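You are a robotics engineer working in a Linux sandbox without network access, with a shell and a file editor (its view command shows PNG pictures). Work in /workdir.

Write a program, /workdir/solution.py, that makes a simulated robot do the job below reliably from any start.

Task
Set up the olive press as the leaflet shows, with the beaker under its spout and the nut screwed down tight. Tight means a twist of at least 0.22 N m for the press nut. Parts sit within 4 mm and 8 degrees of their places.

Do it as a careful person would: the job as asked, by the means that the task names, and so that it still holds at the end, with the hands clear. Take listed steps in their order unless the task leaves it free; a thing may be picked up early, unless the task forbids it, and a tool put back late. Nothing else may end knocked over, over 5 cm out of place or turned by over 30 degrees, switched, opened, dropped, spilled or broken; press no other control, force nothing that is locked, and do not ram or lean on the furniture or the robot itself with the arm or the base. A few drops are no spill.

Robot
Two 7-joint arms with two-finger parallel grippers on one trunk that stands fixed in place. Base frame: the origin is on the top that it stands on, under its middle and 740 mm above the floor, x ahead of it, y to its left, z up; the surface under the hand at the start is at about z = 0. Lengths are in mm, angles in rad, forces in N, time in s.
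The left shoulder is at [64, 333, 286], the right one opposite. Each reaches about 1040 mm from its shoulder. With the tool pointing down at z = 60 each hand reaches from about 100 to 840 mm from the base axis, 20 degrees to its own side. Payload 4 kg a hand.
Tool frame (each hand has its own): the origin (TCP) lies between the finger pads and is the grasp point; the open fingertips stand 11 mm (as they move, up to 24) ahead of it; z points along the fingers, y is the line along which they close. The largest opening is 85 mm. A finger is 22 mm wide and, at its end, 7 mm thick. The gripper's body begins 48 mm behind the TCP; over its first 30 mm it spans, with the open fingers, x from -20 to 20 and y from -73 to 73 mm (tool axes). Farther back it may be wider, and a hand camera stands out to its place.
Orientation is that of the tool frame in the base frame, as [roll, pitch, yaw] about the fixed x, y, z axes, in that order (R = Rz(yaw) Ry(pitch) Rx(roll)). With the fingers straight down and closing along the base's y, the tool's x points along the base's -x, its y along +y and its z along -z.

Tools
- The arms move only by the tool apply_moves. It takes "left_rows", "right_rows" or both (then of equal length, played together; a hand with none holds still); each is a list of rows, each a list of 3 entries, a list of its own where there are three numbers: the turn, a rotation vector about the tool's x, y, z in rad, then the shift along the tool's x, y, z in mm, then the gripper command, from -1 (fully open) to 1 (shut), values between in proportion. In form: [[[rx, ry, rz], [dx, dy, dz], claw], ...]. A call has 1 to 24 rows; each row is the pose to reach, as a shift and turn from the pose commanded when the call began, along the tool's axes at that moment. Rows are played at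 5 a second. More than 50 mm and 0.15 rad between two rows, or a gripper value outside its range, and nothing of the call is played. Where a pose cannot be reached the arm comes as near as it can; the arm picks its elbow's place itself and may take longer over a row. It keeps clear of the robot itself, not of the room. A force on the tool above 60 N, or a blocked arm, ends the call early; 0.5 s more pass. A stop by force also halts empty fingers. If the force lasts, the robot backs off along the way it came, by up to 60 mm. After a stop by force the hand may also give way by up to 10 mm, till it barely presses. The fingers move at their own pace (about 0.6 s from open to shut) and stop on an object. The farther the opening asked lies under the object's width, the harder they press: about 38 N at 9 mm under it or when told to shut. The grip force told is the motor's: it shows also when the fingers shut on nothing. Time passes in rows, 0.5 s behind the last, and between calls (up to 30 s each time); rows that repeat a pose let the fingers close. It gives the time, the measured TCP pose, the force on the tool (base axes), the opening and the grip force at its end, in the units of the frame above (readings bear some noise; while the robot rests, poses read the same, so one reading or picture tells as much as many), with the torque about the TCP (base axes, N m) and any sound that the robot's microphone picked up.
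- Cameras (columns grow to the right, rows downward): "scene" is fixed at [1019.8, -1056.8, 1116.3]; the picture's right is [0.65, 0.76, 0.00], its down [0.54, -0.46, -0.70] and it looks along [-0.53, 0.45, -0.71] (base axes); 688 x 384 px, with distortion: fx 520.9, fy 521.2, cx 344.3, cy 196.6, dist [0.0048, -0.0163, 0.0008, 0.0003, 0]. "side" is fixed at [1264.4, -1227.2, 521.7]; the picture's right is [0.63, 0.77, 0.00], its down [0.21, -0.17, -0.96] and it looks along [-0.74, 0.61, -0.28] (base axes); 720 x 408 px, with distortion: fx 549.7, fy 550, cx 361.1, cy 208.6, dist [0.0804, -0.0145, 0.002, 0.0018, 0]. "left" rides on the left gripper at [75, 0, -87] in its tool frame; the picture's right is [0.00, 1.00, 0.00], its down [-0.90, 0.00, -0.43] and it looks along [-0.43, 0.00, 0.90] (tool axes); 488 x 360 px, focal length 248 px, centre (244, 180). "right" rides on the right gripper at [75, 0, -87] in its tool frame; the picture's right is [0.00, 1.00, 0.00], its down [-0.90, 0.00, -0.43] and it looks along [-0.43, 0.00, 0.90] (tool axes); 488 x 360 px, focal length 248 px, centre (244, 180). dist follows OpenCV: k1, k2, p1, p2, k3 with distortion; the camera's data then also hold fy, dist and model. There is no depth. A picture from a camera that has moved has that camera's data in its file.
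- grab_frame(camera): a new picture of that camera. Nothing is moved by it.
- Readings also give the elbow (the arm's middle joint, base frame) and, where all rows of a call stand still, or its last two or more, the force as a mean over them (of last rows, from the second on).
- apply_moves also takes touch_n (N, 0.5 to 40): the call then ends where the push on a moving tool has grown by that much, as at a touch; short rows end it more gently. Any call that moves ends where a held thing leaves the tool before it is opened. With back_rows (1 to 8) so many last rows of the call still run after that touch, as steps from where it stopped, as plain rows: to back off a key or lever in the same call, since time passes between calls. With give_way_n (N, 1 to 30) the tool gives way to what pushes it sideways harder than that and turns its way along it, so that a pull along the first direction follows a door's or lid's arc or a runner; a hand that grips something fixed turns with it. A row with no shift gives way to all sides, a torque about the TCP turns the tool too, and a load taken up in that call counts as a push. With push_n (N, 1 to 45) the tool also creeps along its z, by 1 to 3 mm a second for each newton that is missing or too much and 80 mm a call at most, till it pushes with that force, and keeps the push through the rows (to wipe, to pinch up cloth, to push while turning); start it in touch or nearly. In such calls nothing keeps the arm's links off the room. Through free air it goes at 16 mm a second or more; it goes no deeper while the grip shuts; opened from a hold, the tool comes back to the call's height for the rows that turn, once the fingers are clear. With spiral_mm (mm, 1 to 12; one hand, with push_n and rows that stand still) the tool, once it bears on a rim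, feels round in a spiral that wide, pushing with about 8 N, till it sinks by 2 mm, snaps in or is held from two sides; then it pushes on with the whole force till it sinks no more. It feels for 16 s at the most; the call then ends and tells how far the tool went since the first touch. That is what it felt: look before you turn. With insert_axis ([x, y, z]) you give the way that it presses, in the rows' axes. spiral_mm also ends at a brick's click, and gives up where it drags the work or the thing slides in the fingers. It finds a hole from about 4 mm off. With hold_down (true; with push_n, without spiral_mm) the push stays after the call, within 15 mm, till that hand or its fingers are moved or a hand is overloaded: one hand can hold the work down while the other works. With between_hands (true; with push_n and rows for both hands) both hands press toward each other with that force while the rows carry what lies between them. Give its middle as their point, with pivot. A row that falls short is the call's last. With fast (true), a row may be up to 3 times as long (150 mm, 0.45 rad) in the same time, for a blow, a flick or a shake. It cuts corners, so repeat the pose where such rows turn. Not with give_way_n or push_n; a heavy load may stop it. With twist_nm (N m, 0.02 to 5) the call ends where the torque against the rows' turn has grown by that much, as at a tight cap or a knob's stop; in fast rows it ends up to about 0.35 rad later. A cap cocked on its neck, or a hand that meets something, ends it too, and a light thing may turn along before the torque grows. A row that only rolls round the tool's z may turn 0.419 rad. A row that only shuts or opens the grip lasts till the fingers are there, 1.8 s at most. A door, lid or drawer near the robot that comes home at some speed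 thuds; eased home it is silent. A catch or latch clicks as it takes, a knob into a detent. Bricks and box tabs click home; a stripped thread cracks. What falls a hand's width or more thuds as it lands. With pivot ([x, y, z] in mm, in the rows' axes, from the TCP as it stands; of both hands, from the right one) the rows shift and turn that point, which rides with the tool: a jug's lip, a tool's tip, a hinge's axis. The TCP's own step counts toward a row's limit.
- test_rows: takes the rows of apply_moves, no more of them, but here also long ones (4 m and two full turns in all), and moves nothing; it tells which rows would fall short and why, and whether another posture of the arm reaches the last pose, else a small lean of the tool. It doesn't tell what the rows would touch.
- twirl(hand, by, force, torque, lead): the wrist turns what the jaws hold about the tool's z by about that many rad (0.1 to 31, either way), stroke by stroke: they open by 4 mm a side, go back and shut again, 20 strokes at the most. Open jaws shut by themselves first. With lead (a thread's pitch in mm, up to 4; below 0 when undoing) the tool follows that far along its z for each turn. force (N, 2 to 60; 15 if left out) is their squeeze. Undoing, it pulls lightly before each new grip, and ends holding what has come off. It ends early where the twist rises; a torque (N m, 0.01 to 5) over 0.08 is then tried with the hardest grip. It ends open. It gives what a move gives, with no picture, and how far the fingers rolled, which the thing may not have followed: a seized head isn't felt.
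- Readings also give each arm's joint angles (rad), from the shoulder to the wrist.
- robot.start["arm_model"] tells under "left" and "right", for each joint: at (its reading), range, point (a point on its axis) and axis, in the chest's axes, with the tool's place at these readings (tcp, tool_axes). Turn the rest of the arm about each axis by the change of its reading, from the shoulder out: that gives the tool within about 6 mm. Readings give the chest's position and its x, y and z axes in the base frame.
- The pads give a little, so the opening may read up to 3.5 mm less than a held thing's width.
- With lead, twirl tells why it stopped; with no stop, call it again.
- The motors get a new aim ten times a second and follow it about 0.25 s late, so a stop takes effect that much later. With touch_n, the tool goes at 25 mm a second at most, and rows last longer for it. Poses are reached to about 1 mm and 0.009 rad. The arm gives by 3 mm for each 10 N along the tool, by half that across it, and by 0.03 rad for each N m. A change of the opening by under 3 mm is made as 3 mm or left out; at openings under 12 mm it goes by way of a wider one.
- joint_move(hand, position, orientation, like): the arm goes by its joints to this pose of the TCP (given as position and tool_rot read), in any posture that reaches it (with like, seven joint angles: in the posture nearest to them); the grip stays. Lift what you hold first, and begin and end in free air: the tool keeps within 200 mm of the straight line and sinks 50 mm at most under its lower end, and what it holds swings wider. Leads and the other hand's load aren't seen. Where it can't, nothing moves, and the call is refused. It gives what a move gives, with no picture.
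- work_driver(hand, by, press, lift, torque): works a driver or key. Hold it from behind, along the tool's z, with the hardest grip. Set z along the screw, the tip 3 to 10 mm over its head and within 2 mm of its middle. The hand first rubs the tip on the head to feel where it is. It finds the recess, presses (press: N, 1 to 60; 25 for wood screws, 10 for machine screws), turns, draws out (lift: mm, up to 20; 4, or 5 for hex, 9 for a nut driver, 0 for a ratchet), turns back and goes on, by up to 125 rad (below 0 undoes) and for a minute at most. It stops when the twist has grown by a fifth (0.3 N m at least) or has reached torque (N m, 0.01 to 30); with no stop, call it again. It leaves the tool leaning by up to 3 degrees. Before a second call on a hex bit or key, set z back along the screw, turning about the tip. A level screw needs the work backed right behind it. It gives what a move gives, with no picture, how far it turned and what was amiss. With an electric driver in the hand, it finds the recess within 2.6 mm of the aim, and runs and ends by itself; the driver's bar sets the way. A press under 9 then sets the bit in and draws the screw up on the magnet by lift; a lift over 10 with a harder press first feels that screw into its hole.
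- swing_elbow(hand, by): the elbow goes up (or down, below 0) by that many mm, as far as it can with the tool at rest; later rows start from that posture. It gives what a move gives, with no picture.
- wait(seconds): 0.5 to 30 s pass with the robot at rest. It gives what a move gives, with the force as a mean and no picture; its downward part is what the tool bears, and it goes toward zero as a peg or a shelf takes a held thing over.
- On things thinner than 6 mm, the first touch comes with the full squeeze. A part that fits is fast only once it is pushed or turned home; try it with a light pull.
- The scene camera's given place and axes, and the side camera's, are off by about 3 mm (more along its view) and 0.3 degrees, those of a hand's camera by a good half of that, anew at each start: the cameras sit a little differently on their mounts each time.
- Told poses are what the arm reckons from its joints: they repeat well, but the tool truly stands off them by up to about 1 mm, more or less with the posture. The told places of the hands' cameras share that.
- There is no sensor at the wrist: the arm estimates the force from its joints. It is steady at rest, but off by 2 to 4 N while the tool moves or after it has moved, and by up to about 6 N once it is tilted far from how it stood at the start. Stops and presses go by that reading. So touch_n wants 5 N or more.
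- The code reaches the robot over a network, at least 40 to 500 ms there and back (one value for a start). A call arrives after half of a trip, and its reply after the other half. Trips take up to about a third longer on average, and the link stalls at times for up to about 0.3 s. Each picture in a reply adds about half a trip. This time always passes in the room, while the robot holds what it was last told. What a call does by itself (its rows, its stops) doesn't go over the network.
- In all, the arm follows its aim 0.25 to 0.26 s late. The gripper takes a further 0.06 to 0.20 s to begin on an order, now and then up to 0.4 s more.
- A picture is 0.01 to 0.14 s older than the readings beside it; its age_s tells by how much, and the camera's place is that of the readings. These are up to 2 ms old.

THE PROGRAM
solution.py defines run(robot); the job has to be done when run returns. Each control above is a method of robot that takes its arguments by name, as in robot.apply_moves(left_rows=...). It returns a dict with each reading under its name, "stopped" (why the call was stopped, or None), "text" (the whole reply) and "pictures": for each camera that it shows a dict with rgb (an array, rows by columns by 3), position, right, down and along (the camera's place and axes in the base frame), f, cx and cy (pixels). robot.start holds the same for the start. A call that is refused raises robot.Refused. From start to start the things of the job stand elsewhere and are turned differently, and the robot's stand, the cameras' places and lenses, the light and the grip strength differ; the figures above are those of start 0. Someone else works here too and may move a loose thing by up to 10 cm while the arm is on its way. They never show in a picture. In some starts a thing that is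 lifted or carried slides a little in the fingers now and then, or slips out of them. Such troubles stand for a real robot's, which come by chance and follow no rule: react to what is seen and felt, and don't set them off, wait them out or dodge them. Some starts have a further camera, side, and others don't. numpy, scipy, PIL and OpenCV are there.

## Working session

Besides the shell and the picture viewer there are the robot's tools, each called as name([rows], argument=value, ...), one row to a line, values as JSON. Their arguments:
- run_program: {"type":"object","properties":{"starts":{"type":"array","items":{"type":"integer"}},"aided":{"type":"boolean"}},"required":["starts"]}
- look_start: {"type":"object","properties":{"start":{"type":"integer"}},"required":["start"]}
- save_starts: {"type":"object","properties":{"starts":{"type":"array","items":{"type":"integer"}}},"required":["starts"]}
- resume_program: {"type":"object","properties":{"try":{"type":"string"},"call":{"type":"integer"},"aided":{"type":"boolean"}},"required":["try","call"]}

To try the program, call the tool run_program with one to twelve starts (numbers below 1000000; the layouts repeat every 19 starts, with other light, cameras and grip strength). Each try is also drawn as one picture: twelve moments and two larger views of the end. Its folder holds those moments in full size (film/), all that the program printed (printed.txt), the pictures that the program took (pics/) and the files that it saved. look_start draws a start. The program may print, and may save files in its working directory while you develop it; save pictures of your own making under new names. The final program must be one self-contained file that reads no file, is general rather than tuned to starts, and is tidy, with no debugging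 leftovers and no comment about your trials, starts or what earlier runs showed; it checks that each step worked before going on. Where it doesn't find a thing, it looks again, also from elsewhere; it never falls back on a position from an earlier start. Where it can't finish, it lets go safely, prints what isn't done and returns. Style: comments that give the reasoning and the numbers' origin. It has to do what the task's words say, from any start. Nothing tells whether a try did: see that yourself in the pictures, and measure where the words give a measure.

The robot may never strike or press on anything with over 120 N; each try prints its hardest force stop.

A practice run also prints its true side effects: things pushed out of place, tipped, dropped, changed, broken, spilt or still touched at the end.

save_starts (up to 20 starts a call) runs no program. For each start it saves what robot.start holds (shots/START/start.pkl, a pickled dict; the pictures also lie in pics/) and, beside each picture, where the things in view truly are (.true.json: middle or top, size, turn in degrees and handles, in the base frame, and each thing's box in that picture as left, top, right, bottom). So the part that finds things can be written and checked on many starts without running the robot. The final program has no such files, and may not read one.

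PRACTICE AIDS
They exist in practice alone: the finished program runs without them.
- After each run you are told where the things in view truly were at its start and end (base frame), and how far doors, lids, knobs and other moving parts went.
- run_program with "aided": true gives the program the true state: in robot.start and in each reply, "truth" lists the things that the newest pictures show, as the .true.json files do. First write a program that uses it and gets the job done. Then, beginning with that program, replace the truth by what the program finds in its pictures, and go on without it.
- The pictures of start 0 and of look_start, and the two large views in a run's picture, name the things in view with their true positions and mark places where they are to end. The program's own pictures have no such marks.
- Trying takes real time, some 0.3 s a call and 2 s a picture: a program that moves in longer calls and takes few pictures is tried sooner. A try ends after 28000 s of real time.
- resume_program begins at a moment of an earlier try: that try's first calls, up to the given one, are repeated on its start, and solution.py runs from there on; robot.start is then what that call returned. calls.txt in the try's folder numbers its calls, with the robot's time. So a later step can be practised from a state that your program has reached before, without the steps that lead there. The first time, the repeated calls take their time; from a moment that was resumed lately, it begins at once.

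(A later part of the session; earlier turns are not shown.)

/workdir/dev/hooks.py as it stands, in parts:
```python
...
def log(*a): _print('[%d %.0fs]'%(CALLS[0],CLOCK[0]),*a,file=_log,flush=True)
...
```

```bash
cd /workdir; cat > dev/lg.sh <<'E'
#!/bin/bash
# lg.sh run from to
sed -n "/STATE $2/,/STATE $3/p" /workdir/runs/$1/log.txt | grep -v "test:" | sed -E "s/^\[([0-9]+) [0-9]+s\] +/\1 /; s/share \[.* ([0-9]+)\]/s\1/; s/el \[[^]]*\] //; s/stopped in (row [0-9]+) \([a-z]+ hand\): the (force|held).*/STOP \1 \2/; s/\{'touch_n': ([0-9]+).0\}/t\1/; s/\[ +/[/g" | tr -s ' ' | cut -c1-${4:-150}
E
chmod +x dev/lg.sh; for s in 63 57 61; do echo == $s; dev/lg.sh 020_start$s 1 3; done
```

```text
== 63
169 STATE 1
170 plan mat right at [430.1 -491. 0.1] lean -30 room 18.7/2.9 ease 43/39
180 held [-0.4 0.1 -1.2 -0.1 -0.1 -0.5] s98 w 41.3
184 held [-0.4 0.1 -1.3 0. -0.1 -0.6] s96 w 41.3
186 r 18 t9 [253.4 -253.7 111.6] F [2.9 -0.8 -1.7] w 41.3 28.1 STOP row 18 force
189 held [-0.3 -0. -1.3 -0.2 0.2 -0.6] s89 w 41.3
190 r 6 t9 [251.5 -254.1 111.1] F [2.6 -0.1 0.7] w 41.3 28.2 STOP row 6 force
193 held [-0.3 0. -1.3 -0.1 0.2 -0.6] s90 w 41.3
194 r 7 t9 [257.2 -253.6 111.3] F [2.7 -0.5 0. ] w 41.3 28.0 STOP row 7 force
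195 PRINT Setback: the mat catches on something.
200 r 11 t9 [461.7 -475.9 28.3] F [2.1 -1.2 1.5] w 41.3 28.4 STOP row 11 force
219 plan mat right at [428. -490.9 0.5] lean -30 room 20.0/2.5 ease 37/35
229 held [-0. -0.3 0.2 -1.1 -1. -0.3] s89 w 39.2
233 held [0.3 -0.1 0.1 -1.1 -1.9 -0.2] s95 w 39.2
237 held [-0. 0.2 0.3 -1.1 0.1 -0. ] s91 w 38.7
239 r 8 t9 [289.8 -313.6 106.9] F [2.2 1.1 0.7] w 38.7 24.5 STOP row 4 force
245 inspect mat fresh [10.6 -0.2 76.4 -0.1 0.1 -0. ] misfit 10.7 s99 
251 r 7 t9 [332.5 -301.5 108.6] F [1.4 0.1 3. ] w 23.7 0.4 STOP row 7 force
251 PRINT Setback: the right arm did not arrive (STOP row 7 force
255 inspect mat fresh [10.7 -0.1 76.8 -0.1 -0.4 -0.1] misfit 10.7 s99 
272 r 11 {'touch_n': 12} [332.2 -300.7 108.3] F [-1.6 0.9 6.7] w 23.7 0.3 STOP row 8 force
289 inspect mat fresh [10.5 -0. 76.8 -0. -0.1 1.1] misfit 10.5 s97 SECOND LOOK
296 r 11 {'touch_n': 12} [331.2 -299.7 108.5] F [-0.1 0.4 7.9] w 24.0 0.2 STOP row 8 force
314 inspect mat fresh [10.8 -0.1 76.9 0. -0.2 -0.6] misfit 10.8 s98 SECOND LOOK
320 r 7 t9 [332.8 -300.9 108.2] F [2.9 0.6 2.9] w 24.0 0.1 STOP row 7 force
320 PRINT Setback: the right arm did not arrive (STOP row 7 force
324 inspect mat fresh [10.8 -0. 77. -0. -0.6 -0.6] misfit 10.9 s99 
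341 r 12 {'touch_n': 12} [330.8 -299.8 108.6] F [0.7 -1.8 3.8] w 24.0 0.1 STOP row 9 force
358 inspect mat fresh [10.4 0.1 76.8 0.1 -0. 1.2] misfit 10.4 s97 SECOND LOOK
364 r 7 t9 [332.1 -299.2 108.4] F [1.5 0. 0.9] w 24.3 0.2 STOP row 7 force
364 PRINT Setback: the right arm did not arrive (STOP row 7 force
368 inspect mat fresh [10.7 -0.1 76.9 0. -0.5 1. ] misfit 10.8 s99 
378 STATE 2
378 PRINT Stopped: the mat could not be brought to its place. Not done: lower mat, upper mat, basket, staples, half plates, lower blocks, upper blocks
== 57
141 STATE 1
142 plan mat right at [418.9 -710.4 -0.2] lean -30 room 18.1/2.9 ease 34/39
147 review 1 {'moved': [('staple rest', 2.5)]}
153 held [0.1 0.5 -0. 0.6 -1. 0. ] s94 w 40.7
158 held [0.4 0.5 0. 0.4 -2. -0.1] s89 w 40.7
160 r 18 t9 [253.9 -254.1 112.6] F [0.1 0.2 -1.9] w 40.0 39.1 STOP row 18 force
163 held [1.3 1. 0.3 1.3 -6.9 -0.1] s99 w 40.0
164 r 10 t9 [251.1 -253.8 113.2] F [0.8 2.1 -2.4] w 40.0 38.8 STOP row 10 force
167 held [1.4 1.1 0.3 1.4 -7.7 -0.1] s97 w 40.0
168 r 6 t9 [255.7 -252.9 112.4] F [0.3 0.7 0.1] w 38.9 42.9 STOP row 6 force
169 PRINT Setback: the mat catches on something.
175 r 11 t9 [422.3 -674.3 37. ] F [-1.7 1.6 -0.3] w 38.9 41.8 STOP row 10 force
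194 plan mat right at [416.9 -711.4 0.2] lean -30 room 19.2/2.5 ease 26/35
206 held [0.1 -0.5 -0.1 -0.2 -0.7 0.1] s98 w 41.1
215 held [0.3 -0.5 0.1 -0.2 -1. 0.2] s94 w 40.7
219 held [0.1 -0.6 0.3 -0.2 0.2 0.3] s95 w 40.7
221 r 8 t9 [289.8 -316.1 105.8] F [-0.6 0.7 -0.7] w 40.7 42.3 STOP row 7 force
227 inspect mat fresh [11. -0.2 76.4 -0.1 0.1 -0. ] misfit 11.0 s100 
233 r 7 t9 [332.3 -301.8 107.9] F [-1.4 -0.6 1.3] w 23.7 0.1 STOP row 7 force
233 PRINT Setback: the right arm did not arrive (STOP row 7 force
237 inspect mat fresh [11.1 -0.7 76.5 -0.1 -0.3 -0.1] misfit 11.2 s97 
247 review 2 {'moved': [('mat', 2.6), ('staple rest', 3.6)]}
259 inspect mat fresh [1. -0.1 76.3 -0. 0.1 0.1] misfit 1.1 s100 
259 STATE 2
260 plan mat right at [413.1 -502.3 -0. ] lean -30 room 18.6/3.3 ease 35/40
270 held [0.1 -0.5 0.6 -1.1 -1.3 -0.4] s86 w 39.2
274 held [0.4 -0.4 0.7 -0.9 -2.4 -0.3] s90 w 39.2
278 held [0. -0.4 0.4 -1.2 -1.9 -0.3] s87 w 39.2
280 r 7 t9 [285.2 -326.5 128.1] F [-0.7 1.4 -2.6] w 39.2 38.9 STOP row 7 force
286 inspect mat fresh [11.1 -2.2 99.4 0.1 0.3 -15. ] misfit 11.5 s92 
298 inspect mat fresh [0.2 -0.5 98.8 -0. -0.3 -0.3] misfit 0.7 s91 
298 STATE 3
787 STATE 10
789 r 5 [250.8 -306.1 262.1] F [0.5 1.4 0.1] w 85.1 0.1 
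790 r 6 [257.6 -312.6 261.8] F [-2.4 1.9 0.4] w 85.1 0.2 
791 r 5 [265.4 -320.4 262.6] F [-0.1 2.6 0.4] w 85.1 0.1 
792 r 5 [270.2 -325.3 261.6] F [-1.8 2.6 -0.3] w 85.1 0.0 
793 r 1 [270. -325.3 261.5] F [-1.6 2.4 -0.3] w 0.0 34.6 
794 r 9 t9 [270.3 -326.4 226.9] F [-0.3 2.1 -0.2] w 0.0 35.1 
795 r 24 {'touch_n': 12} [218.6 -275.1 225.9] F [-1.2 0.8 1.3] w 0.0 35.2 
796 r 24 {'touch_n': 12} [270.5 -325.8 227. ] F [0.9 2.5 2. ] w 0.0 34.6 
797 r 24 {'touch_n': 12} [218. -275.7 226.5] F [-1.3 -0.6 1.1] w 0.0 34.9 
798 r 24 {'touch_n': 12} [270.7 -325.8 227. ] F [-1. 0.5 0.7] w 0.0 35.3 
799 r 24 {'touch_n': 12} [218.9 -276. 226. ] F [-0.7 -0.8 0.9] w 0.0 34.7 
800 r 24 {'touch_n': 12} [270.8 -325.9 226.7] F [0.9 1.8 1.7] w 0.0 34.8 
801 r 24 {'touch_n': 12} [218.1 -275.3 226.6] F [-2. 0.4 0.7] w 0.0 35.5 
802 r 24 {'touch_n': 12} [270.5 -325.9 226.9] F [-0.3 2.5 1.1] w 0.0 35.2 
803 r 24 {'touch_n': 12} [218.1 -275.9 226.5] F [-1.7 2.1 0.2] w 0.0 34.9 
804 r 24 {'touch_n': 12} [270.4 -325.8 226.8] F [1. 2.3 0.3] w 0.0 34.8 
805 r 24 {'touch_n': 12} [218.7 -275.6 226.2] F [-1.7 1.7 1.6] w 0.0 34.6 
806 r 24 {'touch_n': 12} [277.8 -285.4 227.7] F [0. 0.8 1.3] w 0.0 35.4 STOP row 17 force
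807 r 8 [279.4 -291. 227.1] F [-6.8 29.2 5.2] w 0.0 34.5 
808 r 0 {'seconds': 1} [279.4 -291.6 227. ] F [-6.6 27.5 5.4] w 0.0 34.9 
809 r 6 [267. -279.8 225.3] F [-0.7 1.8 0.8] w 0.0 34.9 
810 r 3 [267.2 -279.5 261.1] F [-1.5 0.6 0.1] w 0.0 34.8 
811 r 1 [267.2 -279.4 260.7] F [-1.5 0.7 0.1] w 84.7 0.0 
813 r 5 [205.5 -307. 319.5] F [-0.5 1.7 1.9] w 84.7 0.1 
814 r 0 {'seconds': 0.5} [205.6 -307. 319.4] F [-0.4 1.7 2. ] w 84.7 0.1 
815 nut [0.4 0.6 199.7 -0. 0.2 -17.7] [94 96 95 95 95]
815 PRINT The press is set up and its nut is tight.
== 61
142 STATE 1
143 plan mat right at [443.8 -665.1 -0.2] lean -30 room 13.1/2.9 ease 45/39
153 held [0.3 0.3 0.4 -0.1 -0.1 0.1] s97 w 40.8
158 held [0.3 0.4 0.4 -0.1 -0.3 0.1] s94 w 40.8
160 r 18 t9 [254.3 -253.4 112.9] F [1.5 2.3 1.3] w 40.8 26.8 STOP row 18 force
163 held [0.5 0.4 0.5 0. -0.8 -0.1] s95 w 40.8
164 r 6 t9 [251.2 -254.4 113.2] F [-0.9 2.5 2.5] w 40.8 26.9 STOP row 6 force
167 held [0.4 0.5 0.5 0. -1. -0.2] s94 w 40.8
168 r 7 t9 [256.2 -253.6 112.7] F [0.8 2. 0.1] w 40.5 25.7 STOP row 7 force
169 PRINT Setback: the mat catches on something.
175 r 11 t9 [427.9 -633. 33.5] F [0.9 0.9 0. ] w 40.5 26.3 STOP row 11 force
195 plan mat right at [442.2 -666.8 0.2] lean -30 room 19.4/2.5 ease 31/35
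206 held [0.5 -0. 0.2 0.5 -1. 0. ] s97 w 39.7
214 held [0.6 0.1 -0.2 0.2 -1.8 0.3] s94 w 39.7
218 held [0.4 0. -0.8 -0. -1.5 0.5] s91 w 39.7
220 r 8 t9 [289.2 -315.7 104.7] F [0.6 1.1 0.2] w 39.7 27.7 STOP row 7 force
226 inspect mat fresh [11.3 -0.7 76.4 -0.1 0.2 0.1] misfit 11.4 s100 
238 inspect mat fresh [0.9 1.9 76.3 0.1 0.1 -0.2] misfit 2.2 s100 
238 STATE 2
239 plan mat right at [419.6 -525. 0.3] lean -30 room 19.5/3.3 ease 35/40
249 held [0.2 -0.2 -0.1 0.2 -0.2 0. ] s92 w 41.3
253 held [0.1 -0.2 -0.2 -0. -0.4 0.2] s94 w 41.3
257 held [-0.3 -0.2 -0.6 -0.3 0.2 0.4] s89 w 41.3
259 r 8 t9 [284.2 -325.5 127.6] F [0.3 2. 1.8] w 41.3 27.4 STOP row 8 force
265 inspect mat fresh [10.6 -2.6 99.2 0.1 0.2 -15. ] misfit 11.0 s96 
289 inspect mat fresh [1.3 0. 99.7 0. -0.4 0. ] misfit 1.6 s91 SECOND LOOK
289 STATE 3
689 STATE 10
691 r 5 [251.5 -304.6 262.5] F [2.1 -1.3 0.6] w 85.3 0.0 
692 r 6 [257.5 -312. 261.4] F [1.2 -1.4 -1.1] w 85.3 0.0 
693 r 5 [265.7 -317.9 262.3] F [2.9 -0.6 -0.7] w 85.3 0.0 
694 r 5 [269.9 -325.5 262. ] F [1.5 -2.3 -1.5] w 85.3 0.0 
695 r 1 [270.4 -325.7 261.9] F [0.9 -2. -1.1] w 0.0 22.5 
696 r 9 t9 [270.1 -324.7 227.2] F [2.1 -1. -0.7] w 0.0 22.7 
697 r 24 {'touch_n': 12} [219.4 -275. 227.2] F [1. -1.8 -0.9] w 0.0 22.1 
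698 r 24 {'touch_n': 12} [270.6 -324.9 226.8] F [2.8 -1. -0.9] w 0.0 22.5 
699 r 24 {'touch_n': 12} [219.1 -274.7 226.3] F [1.1 -2.1 -0.8] w 0.0 22.4 
700 r 24 {'touch_n': 12} [271. -325.7 226.9] F [2.7 -1.2 -0.7] w 0.0 22.6 
701 r 24 {'touch_n': 12} [218.5 -274.8 226.7] F [1. -2. -0.9] w 0.0 21.9 
702 r 24 {'touch_n': 12} [270.9 -324.4 227.5] F [1.8 -1.4 0.1] w 0.0 22.9 
703 r 24 {'touch_n': 12} [219. -275.1 226.5] F [0.7 -2.3 -0.7] w 0.0 22.7 
704 r 24 {'touch_n': 12} [271.5 -325.2 227. ] F [2.9 -0.8 -0.7] w 0.0 22.9 
705 r 24 {'touch_n': 12} [218.3 -274.1 227.2] F [0.5 -2.4 -1. ] w 0.0 22.2 
706 r 24 {'touch_n': 12} [271.2 -326.1 226.6] F [2.4 -0.9 -1.5] w 0.0 22.9 
707 r 24 {'touch_n': 12} [218.7 -274.5 226.7] F [0.3 -2.5 -1.4] w 0.0 22.7 
708 r 24 {'touch_n': 12} [279.5 -288.1 226.8] F [2.3 -1.3 -1.4] w 0.0 22.7 STOP row 18 force
709 r 8 [280.8 -296. 227.9] F [-1.6 19.5 0.9] w 0.0 22.4 
710 r 0 {'seconds': 1} [280.8 -296.4 228. ] F [-1.4 17.7 0.6] w 0.0 22.6 
711 r 6 [270.8 -280.9 225.4] F [2.3 -1.8 -1.5] w 0.0 22.7 
712 r 3 [269.8 -280.9 260.6] F [1.8 -0.5 -1.7] w 0.0 22.7 
713 r 1 [270. -281. 260.6] F [2.1 -0.7 -1.7] w 85.3 0.0 
715 r 5 [206.2 -307. 319.6] F [2.1 -1.7 -0.7] w 85.3 0.0 
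716 r 0 {'seconds': 0.5} [206.3 -306.9 319.5] F [1.9 -1.8 -0.6] w 85.3 0.0 
717 nut [0. -0.1 199.7 0.1 0.1 -25. ] [95 96 95 95 94]
717 PRINT The press is set up and its nut is tight.
```

```bash
cd /workdir && wc -l src/*.py && cat src/a_geom.py src/b_vision.py
```

```text
  327 src/a_geom.py
  242 src/b_vision.py
  181 src/c_arm.py
  118 src/d_scene.py
  136 src/e_grasp.py
  451 src/f_job.py
 1455 total
"""Sets up the olive press as its leaflet shows.

The parts are found with the hand cameras: a plan view of each is matched against the picture, and
its edges are then fitted in 3D. Every part is looked at again before it is picked, measured in the
fingers before it is set down, and measured once more where it lies. Grasps, and the arm that makes
them, are chosen by the room that the hand has at both ends of the carry.

Lengths are in mm, forces in N, angles in degrees unless they come from or go to the robot.
A pose is a 4 x 4 matrix in the base frame.
"""
import itertools
from collections import Counter
from contextlib import suppress
from dataclasses import dataclass
from functools import cached_property

import cv2
import numpy as np
from numpy.linalg import inv, norm
from scipy.spatial.distance import cdist
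from scipy.spatial.transform import Rotation


# ------------------------------------------------------------------------------------------ poses

def shift(x=0.0, y=0.0, z=0.0):
    pose = np.eye(4)
    pose[:3, 3] = x, y, z
    return pose


def screw(motion):
    """The pose for a shift (mm) and a rotation vector (rad), given as six numbers."""
    pose = shift(*motion[:3])
    pose[:3, :3] = Rotation.from_rotvec(motion[3:]).as_matrix()
    return pose


def unscrew(pose):
    return np.r_[pose[:3, 3], Rotation.from_matrix(pose[:3, :3]).as_rotvec()]


def turn(axis, degrees):
    return screw(np.r_[0, 0, 0, np.eye(3)['xyz'.index(axis)] * np.radians(degrees)])


def moved(pose, points):
    return points @ pose[:3, :3].T + pose[:3, 3]


def wrap(degrees):
    return (degrees + 180) % 360 - 180


def bearing(vector):
    return np.degrees(np.arctan2(vector[1], vector[0]))


def apart(a, b):
    """Distance and angle between two poses."""
    motion = unscrew(inv(a) @ b)
    return norm(motion[:3]), np.degrees(norm(motion[3:]))


def pointing_down(heading, lean=0.0):
    """The tool with its camera side toward heading. A lean above 0 raises the camera side."""
    return turn('z', heading) @ turn('x', 180) @ turn('y', lean)


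# ----------------------------------------------------------------------------------------- shapes

def prism(corners, bottom, top, pose=np.eye(4), hub=None):
    """Corners run anticlockwise and are all in sight of hub. Returns points and triangles."""
    corners = np.array(corners, float)
    hub = corners.mean(0) if hub is None else hub
    n = len(corners)
    points = np.vstack([np.c_[corners, np.full(n, bottom)], np.c_[corners, np.full(n, top)],
                        [[*hub, bottom], [*hub, top]]])
    i = np.arange(n)
    j, low = (i + 1) % n, np.full(n, 2 * n)
    faces = [(i, j, j + n), (i, j + n, i + n), (j, i, low), (i + n, j + n, low + 1)]
    return moved(pose, points), np.vstack([np.column_stack(face) for face in faces])


def box(x0, x1, y0, y1, z0, z1, pose=np.eye(4)):
    return prism([(x0, y0), (x1, y0), (x1, y1), (x0, y1)], z0, z1, pose)


def lathe(profile, sides=48, pose=np.eye(4)):
    """Turns an anticlockwise profile of (radius, z) about z. Returns points and triangles."""
    radius, z = np.array(profile, float).T
    radius = np.maximum(radius, 1e-3) * (1 + (np.pi / sides) ** 2 / 3)  # keeps the mean radius
    angle = np.arange(sides) * 2 * np.pi / sides
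    points = np.stack([np.outer(radius, np.cos(angle)), np.outer(radius, np.sin(angle)),
                       np.outer(z, np.ones(sides))], -1).reshape(-1, 3)
    ring, i = np.mgrid[:len(z), :sides].reshape(2, -1)
    a, b, j = ring * sides, (ring + 1) % len(z) * sides, (i + 1) % sides
    return moved(pose, points), np.vstack([np.c_[a + i, a + j, b + j], np.c_[a + i, b + j, b + i]])


def tube(inner, outer, bottom, top, sides=32, pose=np.eye(4)):
    return lathe([(inner, bottom), (outer, bottom), (outer, top), (inner, top)], sides, pose)


def merged(solids):
    starts = np.cumsum([0] + [len(points) for points, _ in solids])
    return (np.vstack([points for points, _ in solids]),
            np.vstack([faces + start for (_, faces), start in zip(solids, starts)]))


class Mesh:
    """Closed solids, with their edges for matching and points on their skin for keeping clear."""

    def __init__(self, solids):
        self.points, self.faces = merged(solids)
        a, b, c = self.points[self.faces].transpose(1, 0, 2)
        cross = np.cross(b - a, c - a)
        self.areas = norm(cross, axis=1) / 2
        self.normals = cross / (2 * self.areas[:, None] + 1e-12)
        # Each edge of a closed solid belongs to two triangles, which sorting puts side by side.
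        ends = np.sort(self.faces[:, [0, 1, 1, 2, 2, 0]].reshape(-1, 2), axis=1)
        order = np.lexsort(ends.T)
        self.edges, self.sides = ends[order[::2]], order.reshape(-1, 2) // 3
        self.sharp = np.einsum('ij,ij->i', *self.normals[self.sides.T]) < 0.75  # bends by over 40

    @cached_property
    def skin(self):
        """Things come closest at their edges, so those get a point every 1.5 mm, faces far fewer."""
        rim, _ = along(self.points[self.edges[self.sharp]], 1.5)
        random = np.random.default_rng(0)
        chosen = random.choice(len(self.faces), int(self.areas.sum() / 30), p=self.areas / self.areas.sum())
        mix = random.dirichlet([1, 1, 1], len(chosen))
        return np.vstack([rim, np.einsum('ij,ijk->ik', mix, self.points[self.faces[chosen]])])

    @cached_property
    def plan(self):
        """Points on the edges that show from straight above, and their directions."""
        above = turn('x', 180) @ shift(z=-1e4)
        points, directions = along(self.contour(above), 2.0)
        shown = ~hidden(points, self.front(above)) & (abs(directions[:, 2]) < 0.9)
        return moved(inv(above), points[shown]), directions[shown] @ above[:3, :3]

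    def facing(self, pose):
        """Which triangles face an eye at the origin when the mesh stands at pose."""
        return np.einsum('ij,ij->i', self.normals, self.points[self.faces[:, 0]] - inv(pose)[:3, 3]) < 0

    def front(self, pose):
        return moved(pose, self.points)[self.faces[self.facing(pose)]]

    def contour(self, pose):
        """The lines of its silhouette and of the sharp edges that face that eye."""
        one, other = self.facing(pose)[self.sides.T]
        return moved(pose, self.points)[self.edges[(one != other) | one & self.sharp]]


def hidden(points, triangles):
    """Which points lie behind any of the triangles, for an eye at the origin that these face."""
    a, b, c = triangles.transpose(1, 0, 2)
    normal = np.cross(b - a, c - a)
    behind = points @ normal.T < np.einsum('ij,ij->i', normal, a) - 0.15 * norm(normal, axis=1)
    for start, end in ((a, b), (b, c), (c, a)):
        behind &= points @ np.cross(start, end).T <= 0
    return behind.any(1)


def along(lines, spacing, lengths=None):
    """Evenly spaced points on lines (n x 2 x 3), and the direction of the line at each."""
    spans = lines[:, 1] - lines[:, 0]
    lengths = norm(spans, axis=1) if lengths is None else lengths
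    ends = np.cumsum(lengths)
    marks = np.arange(spacing / 2, lengths.sum(), spacing)
    line = np.minimum(np.searchsorted(ends, marks), len(lines) - 1)
    points = lines[line, 1] - spans[line] * ((ends[line] - marks) / lengths[line])[:, None]
    return points, spans[line] / norm(spans[line], axis=1, keepdims=True)


# The sizes below were measured in close pictures of the parts. Each part has its origin on its
# underside: halves on the axis of the whole, with their body toward +x, others in their middle.

TABLE = (-40.0, 530.0, -1000.0, 350.0)    # x and y of the table's top, as far as parts are sought
BOARD_TOP, TRAY_FLOOR, SPINDLE_TOP = 15.3, 75.4, 216.5
BEAKER_RING = 128.4         # from the spindle to the middle of the ring under the spout
STAVE = 19.4                # degrees from one stave of the basket to the next
LUG = (12.0, 82.5, 68.0)    # the mouth of a basket half's lug
STAPLE_DEPTH = 26.0         # how far a staple's legs go into the lugs, or into the sockets of its rest


def press_solids():
    """The origin is on the table under the spindle, with x toward the spout."""
    tray = [(0, 70), (92, 70), (92, 83), (89, 83), (89, TRAY_FLOOR), (0, TRAY_FLOOR)]
    spindle = [(0, TRAY_FLOOR), (6.8, TRAY_FLOOR), (6.8, 211), (5.1, SPINDLE_TOP), (0, SPINDLE_TOP)]
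    return ([box(-100, 185, -105, 105, 0, BOARD_TOP), lathe(tray, 64), lathe(spindle, 16),
             tube(29, 33, BOARD_TOP, BOARD_TOP + 0.1, pose=shift(BEAKER_RING)),
             box(91, 113.5, -10.5, 10.5, 68, 77)]
            + [box(74.5, 80.5, -6, 6, TRAY_FLOOR, 82, turn('z', a)) for a in (0, 55, 125, 180, 235, 305)]
            + [box(-2, 2, y - 5, y + 5, TRAY_FLOOR, 79) for y in (-68, 68)])


def mat_solids():
    """A ring of 21 to 57 mm radius and 23 mm height, its edges rounded by 3 mm."""
    corners = [(54, 3, -90), (54, 20, 0), (24, 20, 90), (24, 3, 180)]
    return [lathe([(r + 3 * np.cos(a), z + 3 * np.sin(a)) for r, z, start in corners
                   for a in np.radians(start + np.arange(0, 91, 30))], 36)]


def basket_solids():
    staves = [box(64, 71.5, -9.7, 9.7, 0, 80, turn('z', STAVE * i)) for i in range(-4, 5)]
    return staves + [tube(4.8, 7.2, 40, LUG[2], 16, shift(LUG[0], y)) for y in (-LUG[1], LUG[1])]


def staple_solids():
    """Its head measures 34 x 8 x 18, but the rounded edges show a little inside that."""
    leg = [(0, 0), (0.8, 0), (2, 2.5), (2, 28.3), (0, 28.3)]
    return [lathe(leg, 12, shift(x)) for x in (-LUG[0], LUG[0])] + [box(-16.7, 16.7, -3.7, 3.7, 28.3, 45.7)]


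def rest_solids():
    return [box(-26, 26, -50, 50, 0, 11)] + [tube(4.5, 8.8, 11, 40, 16, shift(x, y))
                                             for x in (-12, 12) for y in (-28, 28)]


def plate_solids():
    rim = [(61 * np.cos(a), 61 * np.sin(a)) for a in np.radians(np.linspace(-88.4, 88.4, 25))]
    notch = [(1.7, 9.4), (7, 9.4), (10, 4), (10, -4), (7, -9.4), (1.7, -9.4)]
    return [prism(rim + notch, 0, 12, hub=(14, 0)), box(25, 49, -3.6, 3.6, 12, 32)]


def nut_solids():
    ball = [(8 * np.cos(a), 58.5 + 8 * np.sin(a)) for a in np.radians(np.linspace(-55, 90, 7))]
    return [tube(7.4, 17, 0, 22)] + [lathe([(0, 16), (4.5, 16)] + ball, 12, shift(z=13) @ turn('y', a))
                                     for a in (-90, 90)]


SHEET = turn('z', 90) @ turn('x', 60)   # the leaflet leans back by 30 degrees; x is across, y up it


def leaflet_solids():
    """The origin is the middle of its foot. Its twelve frames and its plan count as edges too."""
    frames = [(103 * i, 103 * i + 103, 90 * j + 7, 90 * j + 97) for i in range(-2, 2) for j in range(3)]
    return ([box(-214, 214, 0, 312, -2, 0, SHEET), box(128, 179, 14, 83, 0.1, 0.2, SHEET)]
            + [box(*frame, 0, 0.1, SHEET) for frame in frames])


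def hand_boxes(opening):
    """The hand as boxes (x0, x1, y0, y1, z0, z1) in the tool frame, for the side y > 0."""
    # The fingers swing on links of 57.5 mm, so their tips go from 11 to 24 mm ahead as they shut.
    tip = tip_ahead(opening)
    face = opening / 2
    return np.array([
        (-11, 11, face, face + 7.5, tip - 40, tip),                 # pad
        (-7.5, 7.5, face, face + 13, tip - 40, tip - 8),            # rib behind the pad
        (-19.5, 19.5, face, face + 15, -48, tip - 39),              # knuckle
        (-13.5, 13.5, face, face + 32, -48, tip - 40),              # outer link, in three steps
        (-13.5, 13.5, 0, min(face + 48, 73), -64, -48),
        (-13.5, 13.5, 0, 64 + opening / 9, -100, -64),
        (-20, 20, 0, max(face + 15, 42), -78, -48),                 # palm
        (-32, 32, 0, 42, -105, -78),
        (-46, 46, 0, 46, -340, -105),                               # wrist
        (-56, -33, 0, 17, -122, -84),                               # plug
        (30, 98, 0, 16, -130, -84),                                 # camera on its bracket
        (35, 83, 0, 46, -170, -140)])                               # the wrist's own camera


def tip_ahead(opening):
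    return np.sqrt(57.5 ** 2 - (opening / 2 - 5.65) ** 2) - 33


def hand_solids(boxes):
    return [box(x0, x1, *sorted((side * y0, side * y1)), z0, z1)
            for x0, x1, y0, y1, z0, z1 in boxes for side in (-1, 1)]


@dataclass(eq=False)
class Kind:
    name: str
    mesh: Mesh
    period: float   # it looks the same again after this turn; 0 if it is round
    colour: object  # a hue in degrees as Picture.likeness reckons it, 'dark' or 'grey'
    spots: list     # points on top of it that show this colour
    doubles: tuple = ()     # turns after which most of its edges match again
    whole: object = None    # for a part that has fallen over: its kind when upright,
    rest: object = None     # and the pose of that in this one's frame

    def __post_init__(self):
        if self.whole is None:
            self.whole, self.rest = self, np.eye(4)

    def fallen(self, tilt, spin, spots, period=360):
        """The part spun about its own z and then tipped toward +x. spots are in the part's frame."""
        rest = turn('y', tilt) @ turn('z', spin)
        rest = shift(z=-moved(rest, self.mesh.points)[:, 2].min()) @ rest
        return Kind(self.name, Mesh([(moved(rest, self.mesh.points), self.mesh.faces)]), period, self.colour,
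                    moved(rest, np.array(spots, float)), (), self, rest)


def around(radius, z):
    return [(radius, 0, z), (0, radius, z), (-radius, 0, z), (0, -radius, z)]


PRESS = Kind('press', Mesh(press_solids()), 360, 8, around(45, TRAY_FLOOR))
LEAFLET = Kind('leaflet', Mesh(leaflet_solids()), 360, 42,
               moved(SHEET, np.array([(137, 26, 0), (170, 26, 0), (45, 26, 0), (84, 41, 0)])))
REST = Kind('staple rest', Mesh(rest_solids()), 180, 45, [(21, 0, 11), (-21, 0, 11), (0, 45, 11), (0, -45, 11)])
BEAKER = Kind('beaker', Mesh([lathe([(0, 0), (23, 0), (26, 3), (28, 46), (25, 46), (24, 4), (0, 4)])]),
              0, 'grey', around(26.5, 46))
MAT = Kind('mat', Mesh(mat_solids()), 0, 71, around(39, 23))
BASKET = Kind('basket half', Mesh(basket_solids()), 360, 52, [(68, 0, 80), (36, 57, 80), (36, -57, 80)], (-STAVE, STAVE))
STAPLE = Kind('staple', Mesh(staple_solids()), 180, 'grey', [(0, 0, 46), (10, 0, 46), (-10, 0, 46)])
PLATE = Kind('half plate', Mesh(plate_solids()), 360, 42, [(16, 0, 12), (15, 42, 12), (15, -42, 12)])
BLOCK = Kind('block', Mesh([box(-42, 42, -12, 12, 0, 24)]), 180, 60, [(0, 0, 24), (34, 0, 24), (-34, 0, 24)])
DISC = Kind('thrust disc', Mesh([lathe([(8, 0), (38, 0), (38, 6), (16, 6), (16, 18), (8, 18)])]),
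            0, 8, around(29, 6))
NUT = Kind('nut', Mesh(nut_solids()), 180, 'dark', [(0, 12, 22), (0, -12, 22), (58, 0, 19), (-58, 0, 19)])


# The other ways in which a part that has slipped from the fingers can come to rest.
FALLEN = [
    BEAKER.fallen(87.3, 0, [(-27, 0, 25), (-26.3, 0, 10), (-27.7, 0, 40)]),
    BASKET.fallen(90, 0, [(64, 0, 40), (50, 40, 40), (50, -40, 40)]),
    BASKET.fallen(90, 180, [(71.5, 0, 38), (56, 45, 38), (56, -45, 38)]),
    STAPLE.fallen(90, 90, [(0, 3.7, 37), (10, 3.7, 37), (-10, 3.7, 37)]),
    *(PLATE.fallen(161, spin, [(30, 0, 0), (15, 42, 0), (15, -42, 0)]) for spin in (-90, 90)),
    BLOCK.fallen(90, 0, [(-42, 0, 12), (-42, 7, 12), (-42, -7, 12)], 90),
    DISC.fallen(180, 0, around(24, 0), 0),
    NUT.fallen(180, 0, [(0, 12, 0), (0, -12, 0), (58, 0, 6), (-58, 0, 6)], 180),
    *(NUT.fallen(90, spin, [(0, 17, 11), (30, 4, 13), (-30, 4, 13)]) for spin in (81, 99))]

# --------------------------------------------------------------------------------------- pictures

# Where a hand camera is meant to sit in the tool frame: it looks 25.5 degrees toward the fingers.
MOUNT = shift(75, 0, -87) @ turn('y', -25.5) @ turn('z', 90)
# How far it may sit off that: across and along its view (mm), then about these axes (rad).
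MOUNT_SPREAD = np.array([1, 1, 2.5, 0.002, 0.002, 0.002])
# Edges of the open hand that stand out against any background, in the tool frame, for y > 0.
FINGER_LINES = np.array([
    [(12.38, 43.37, 5.10), (11.93, 49.73, 5.75)], [(7.41, 41.47, 7.57), (-5.92, 41.59, 7.55)],
    [(-7.43, 41.29, 5.59), (-7.19, 40.95, -25.31)], [(9.84, 53.59, -3.28), (9.99, 53.68, -22.85)],
    [(10.07, 59.18, -34.31), (10.68, 64.58, -36.94)], [(12.91, 7.52, -50.58), (13.07, 14.34, -50.65)],
    [(14.74, 49.76, -31.12), (15.09, 51.38, -32.63)]])
DIRECTIONS = 12     # edges are sorted into so many bearings


class Picture:
    def __init__(self, shot, tool, mount, opening):
        self.tool, self.eye = tool, tool @ mount
        self.rgb, self.focus = shot['rgb'], shot['f']
        self.middle = np.array([shot['cx'], shot['cy']]) - 0.5
        self.size = np.array(self.rgb.shape[1::-1])
        # The square root evens out the contrast of edges in light and in shade.
        self.image = cv2.GaussianBlur(16 * np.sqrt(self.rgb.astype(np.float32)), (0, 0), 0.6)
        self.hand = Mesh(hand_solids(hand_boxes(opening)[:8] + [-1, 1, -0.3, 1, -1, 1])).front(inv(mount))

    def project(self, points):
        """The pixels of points given in the camera's frame."""
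        return points[..., :2] / np.maximum(points[..., 2:], 1e-3) * self.focus + self.middle

    def shows(self, points, screens):
        """Which of the points lie in the picture and behind none of the triangles (camera's frame)."""
        pixels = self.project(points)
        shown = ((pixels > 3) & (pixels < self.size - 4)).all(1)
        if shown.any():
            corners = self.project(screens)
            near = (corners.max(1) > pixels[shown].min(0)) & (corners.min(1) < pixels[shown].max(0))
            shown[shown] = ~hidden(points[shown], screens[near.all(1)])
        return shown

    def outline(self, mesh, pose, screens):
        """Points on those edges of mesh that should show, and their directions (camera's frame)."""
        lines = mesh.contour(pose)
        lines = lines[(lines[..., 2] > 20).all(1)]
        lengths = norm(np.diff(self.project(lines), axis=1)[:, 0], axis=1)
        points, directions = along(lines, max(2.5, lengths.sum() / 1500), lengths)
        shown = self.shows(points, np.vstack([mesh.front(pose), self.hand, *screens]))
        return points[shown], directions[shown]

    def normals(self, points, directions):
        way = self.project(points + 0.01 * directions) - self.project(points)
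        return way[:, ::-1] * [1, -1] / (norm(way, axis=1, keepdims=True) + 1e-12)

    def contrast(self, pixels, normals, offsets):
        """The change of colour across an edge, at half-pixel offsets along each normal."""
        offsets = np.r_[offsets[0] - 0.5, offsets, offsets[-1] + 0.5]
        colours = 0
        for aside in (-1, 0, 1):
            where = (pixels + aside * normals[:, ::-1] * [-1, 1])[:, None] + normals[:, None] * offsets[:, None]
            colours += cv2.remap(self.image, where.astype(np.float32), None, cv2.INTER_CUBIC,
                                 borderMode=cv2.BORDER_REPLICATE) / 3
        return norm(colours[:, 2:] - colours[:, :-2], axis=2)

    def likeness(self, colour):
        """For each pixel, from 0 to 1, how well it has that colour."""
        hue, chroma, brightness = self.colours
        if colour == 'dark':
            return np.interp(brightness, [0.5, 0.8], [1, 0])
        if colour == 'grey':
            return np.interp(chroma, [0.05, 0.1], [1, 0]) * np.interp(brightness, [0.25, 0.4], [0, 1])
        # Glare takes away chroma, and it moves a red far more than a brown or a yellow.
        slack = 25 if colour < 20 else 9
        return np.interp(abs(hue - colour), [slack, slack + 12], [1, 0]) * np.interp(chroma, [0.03, 0.06], [0, 1])

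    @cached_property
    def colours(self):
        """Hue, chroma and brightness, with the grey of the table taken for white."""
        rgb = cv2.GaussianBlur(self.rgb.astype(np.float32), (0, 0), 0.8) + 1
        greyish = (rgb.max(2) > 50) & (rgb.min(2) > 0.7 * rgb.max(2))
        rgb /= np.median(rgb[greyish], axis=0) if greyish.any() else 128
        warm, yellow = (-np.diff(rgb, axis=2) / rgb.sum(2, keepdims=True)).transpose(2, 0, 1)
        return np.degrees(np.arctan2(yellow, warm)), np.hypot(warm, yellow), rgb.max(2)

    @cached_property
    def ridges(self):
        """For each bearing that a level edge may have, how surely one lies within 2 mm of a pixel."""
        dx, dy = (cv2.Sobel(self.image, cv2.CV_32F, *order) / 8 for order in ((1, 0), (0, 1)))
        xx, xy, yy = (dx * dx).sum(2), (dx * dy).sum(2), (dy * dy).sum(2)
        strength = np.sqrt(xx + yy)
        sure = strength / (strength + 6) * (strength > 0.7 * cv2.dilate(strength, np.ones((3, 3))))
        # The edge and the eye span a plane, which holds just one level direction.
        angle = np.arctan2(2 * xy, xx - yy) / 2
        u, v = (np.mgrid[:self.size[1], :self.size[0]][::-1] - self.middle[:, None, None]) / self.focus
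        plane = np.dstack([np.cos(angle), np.sin(angle), -u * np.cos(angle) - v * np.sin(angle)])
        level = bearing((plane @ self.eye[:3, :3].T).transpose(2, 0, 1)) + 90
        radius = max(1, round(2 * self.focus / self.eye[2, 3]))
        disc = cv2.getStructuringElement(cv2.MORPH_ELLIPSE, (2 * radius + 1,) * 2)
        return np.array([cv2.GaussianBlur(cv2.dilate(sure * (abs(wrap(2 * (level - b))) < 40), disc), (0, 0), 0.7)
                         for b in np.arange(DIRECTIONS) * 180 / DIRECTIONS])

    def pixels(self, places, offsets):
        """Rows and columns of each place plus each offset. Those outside the picture fall on its rim."""
        places, offsets = moved(inv(self.eye), places).T, (offsets @ self.eye[:3, :3]).T
        x, y, z = places.astype(np.float32)[:, :, None] + offsets.astype(np.float32)[:, None]
        scale = self.focus / np.maximum(z, 1)
        return tuple(np.clip((side * scale + float(middle + 0.5)).astype(np.int32), 0, size - 1)
                     for side, middle, size in zip((y, x), self.middle[::-1], self.size[::-1]))

    def guesses(self, kind, floor, count):
        """The likeliest poses of kind standing at the height floor, found on a grid of 3 mm."""
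        anchor = np.array(kind.spots[0], float)
        points, directions = kind.mesh.plan
        near = np.flatnonzero(norm((points - anchor)[:, :2], axis=1) < 150)
        near = near[np.linspace(0, len(near) - 1, 60).astype(int)]
        points, bearings = points[near] - anchor, bearing(directions[near].T)
        paint = np.pad(self.likeness(kind.colour)[1:-1, 1:-1], 1)
        grid = np.mgrid[TABLE[0]:TABLE[1]:3, TABLE[2]:TABLE[3]:3, :1].reshape(3, -1).T + [0, 0, floor + anchor[2]]
        grid = grid[paint[self.pixels(grid, np.zeros((1, 3)))][:, 0] > 0.3]
        found = []
        for yaw in np.arange(0, max(kind.period, 1), 4.0):
            spin = turn('z', yaw)
            hues = paint[self.pixels(grid, moved(spin, kind.spots - anchor))].mean(1)
            places, hues = grid[hues > 0.45], hues[hues > 0.45]
            bins = np.round((bearings + yaw) * DIRECTIONS / 180).astype(int) % DIRECTIONS
            # A fifth of the points weeds out most places before all of them are tried.
            for some, keep in ((slice(0, None, 5), 300), (slice(None), 20 if kind.period else 300)):
                rows, columns = self.pixels(places, moved(spin, points[some]))
                scores = self.ridges[bins[some], rows, columns].mean(1) * (1 + hues)
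                best = np.argsort(-scores)[:keep]
                places, hues = places[best], hues[best]
            found += [(score, place, yaw) for score, place in zip(scores[best], places - moved(spin, anchor))]
        found.sort(key=lambda entry: -entry[0])
        poses = []
        for score, place, yaw in found:
            if len(poses) == count or score < 0.5:
                break
            if all(norm(place - pose[:3, 3]) > 20 for pose in poses):
                poses.append(shift(*place) @ turn('z', yaw))
        return poses


def fit(views, spread):
    """Finds the change of some numbers that lays model edges on the edges in pictures.

    Each view is (picture, place, marks): place(change) is a pose in the camera's frame, and
    marks(pose) gives the edge points and directions to look for. spread tells how far each number
    may be off. Returns the change, and the share of points that met an edge.
    """
    random = np.random.default_rng(0)
    change, spread = np.zeros(len(spread)), np.array(spread, float)
    for reach in (None, 2.5, 1.5, 1.5):
        seen = []
        for picture, place, marks in views:
            pose = place(change * spread)
            points, directions = marks(pose)
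            pixels, normals = picture.project(points), picture.normals(points, directions)
            nudged = [moved(place((change + step) * spread) @ inv(pose), points) for step in 1e-3 * np.eye(len(spread))]
            seen.append((picture, pixels, normals, 1e3 * ((picture.project(np.array(nudged)) - pixels) * normals).sum(2).T))
        slopes = np.vstack([entry[3] for entry in seen])
        if len(slopes) < 12:
            return change * spread, 0.0
        span = reach or np.clip(np.ceil(2.5 * norm(slopes, axis=1).max()), 3, 60)
        offsets = np.arange(-span - 0.5, span + 0.6, 0.5)
        contrast = np.vstack([picture.contrast(pixels, normals, offsets) for picture, pixels, normals, _ in seen if len(pixels)])
        before, here, after = contrast[:, :-2], contrast[:, 1:-1], contrast[:, 2:]
        peaks = here * ((here >= before) & (here > after) & (here > 4))     # 4 is above the grain
        offsets, each = offsets[1:-1], np.arange(len(slopes))
        if reach is None:
            # First a random search that narrows step by step, so as not to cling to a wrong edge.
            sure = (peaks / (peaks + 10)).astype(np.float32)
            for width in (1, 0.6, 0.35, 0.2, 0.1):
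                blur = max(1.5, width * span / 4)
                tent = np.max([np.roll(sure, k, 1) * (1 - abs(k) / 2 / blur) for k in range(-int(2 * blur), int(2 * blur) + 1)], axis=0)
                tries = change + width * np.vstack([0 * change, random.normal(size=(1200, len(spread)))])
                cells = np.clip(2 * (tries @ slopes.T + span) + 0.5, 0, len(offsets) - 1).astype(int)
                change = tries[np.argmax(tent[each, cells].mean(1) - 0.004 * (tries ** 2).sum(1))]
            continue
        # Then least squares on the nearest edges, placed between pixels by a parabola.
        best = np.argmax(np.sqrt(peaks) * np.exp(-(offsets / reach) ** 2), axis=1)
        met = peaks[each, best] > 0
        low, top, high = before[each, best], here[each, best], after[each, best]
        miss = offsets[best] + met * (low - high) / (4 * np.minimum(low - 2 * top + high, -1e-6))
        step = np.zeros(len(spread))
        for _ in range(3):
            # Neighbouring points err alike, so each counts as good to a pixel only.
            weighted = slopes.T * (met / (1 + ((miss - slopes @ step) / (0.3 * reach)) ** 2))
            step = np.linalg.solve(weighted @ slopes + np.eye(len(spread)), weighted @ miss - change)
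        change = change + step
    return change * spread, np.mean(met & (abs(miss - slopes @ step) < 1))


def match(mesh, pose, pictures, spread, others=(), pivot=None):
    """Fits mesh near pose. spread counts along and about the axes of pivot, in mm and degrees.

    others are (mesh, pose) of things that may hide it. Returns the pose and the share met.
    """
    pivot = pose if pivot is None else pivot

    def place(change):
        return pivot @ screw(change) @ inv(pivot) @ pose

    def view(picture):
        eye = inv(picture.eye)
        screens = [other.front(eye @ where) for other, where in others]
        return picture, lambda change: eye @ place(change), lambda at: picture.outline(mesh, at, screens)

    change, share = fit([view(picture) for picture in pictures], np.r_[spread[:3], np.radians(spread[3:])])
    return place(change), share


def track(mesh, pose, pictures, spreads, others, pivot=None):
    """Fits mesh with a narrow spread, then with a wide one, which counts only if it meets clearly more edges."""
    narrow, wide = spreads
    near = match(mesh, pose, pictures, narrow, others, pivot)
    far = near[0], 0
    for spread in wide, wide, wide, narrow:
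        far = max(far, match(mesh, far[0], pictures, spread, others, pivot), key=lambda result: result[1])
    return far if far[1] > near[1] + 0.06 else near


def calibrate(pictures, press=None):
    """Where a camera truly sits on its hand, from its open fingers and from views of the press.

    Returns the mount, the pose of the press as this arm reckons it, and the share of edges met.
    """
    points, directions = along(np.vstack([FINGER_LINES, FINGER_LINES * [1, -1, 1]]), 1.0)

    def mount(change):
        return MOUNT @ screw(change[:6])

    def view(picture):
        return (picture, lambda change: inv(picture.tool @ mount(change)) @ press @ screw(change[6:]),
                lambda at: picture.outline(PRESS.mesh, at, []))

    views = [(picture, lambda change: inv(mount(change)), lambda at: (moved(at, points), directions @ at[:3, :3].T))
             for picture in pictures]
    if press is None:
        change, share = fit(views, MOUNT_SPREAD)
        return mount(change), None, share
    change, share = fit(views + [view(picture) for picture in pictures], np.r_[MOUNT_SPREAD, 2, 2, 1, 0.002, 0.002, 0.02])
    return mount(change), press @ screw(change[6:]), share
```

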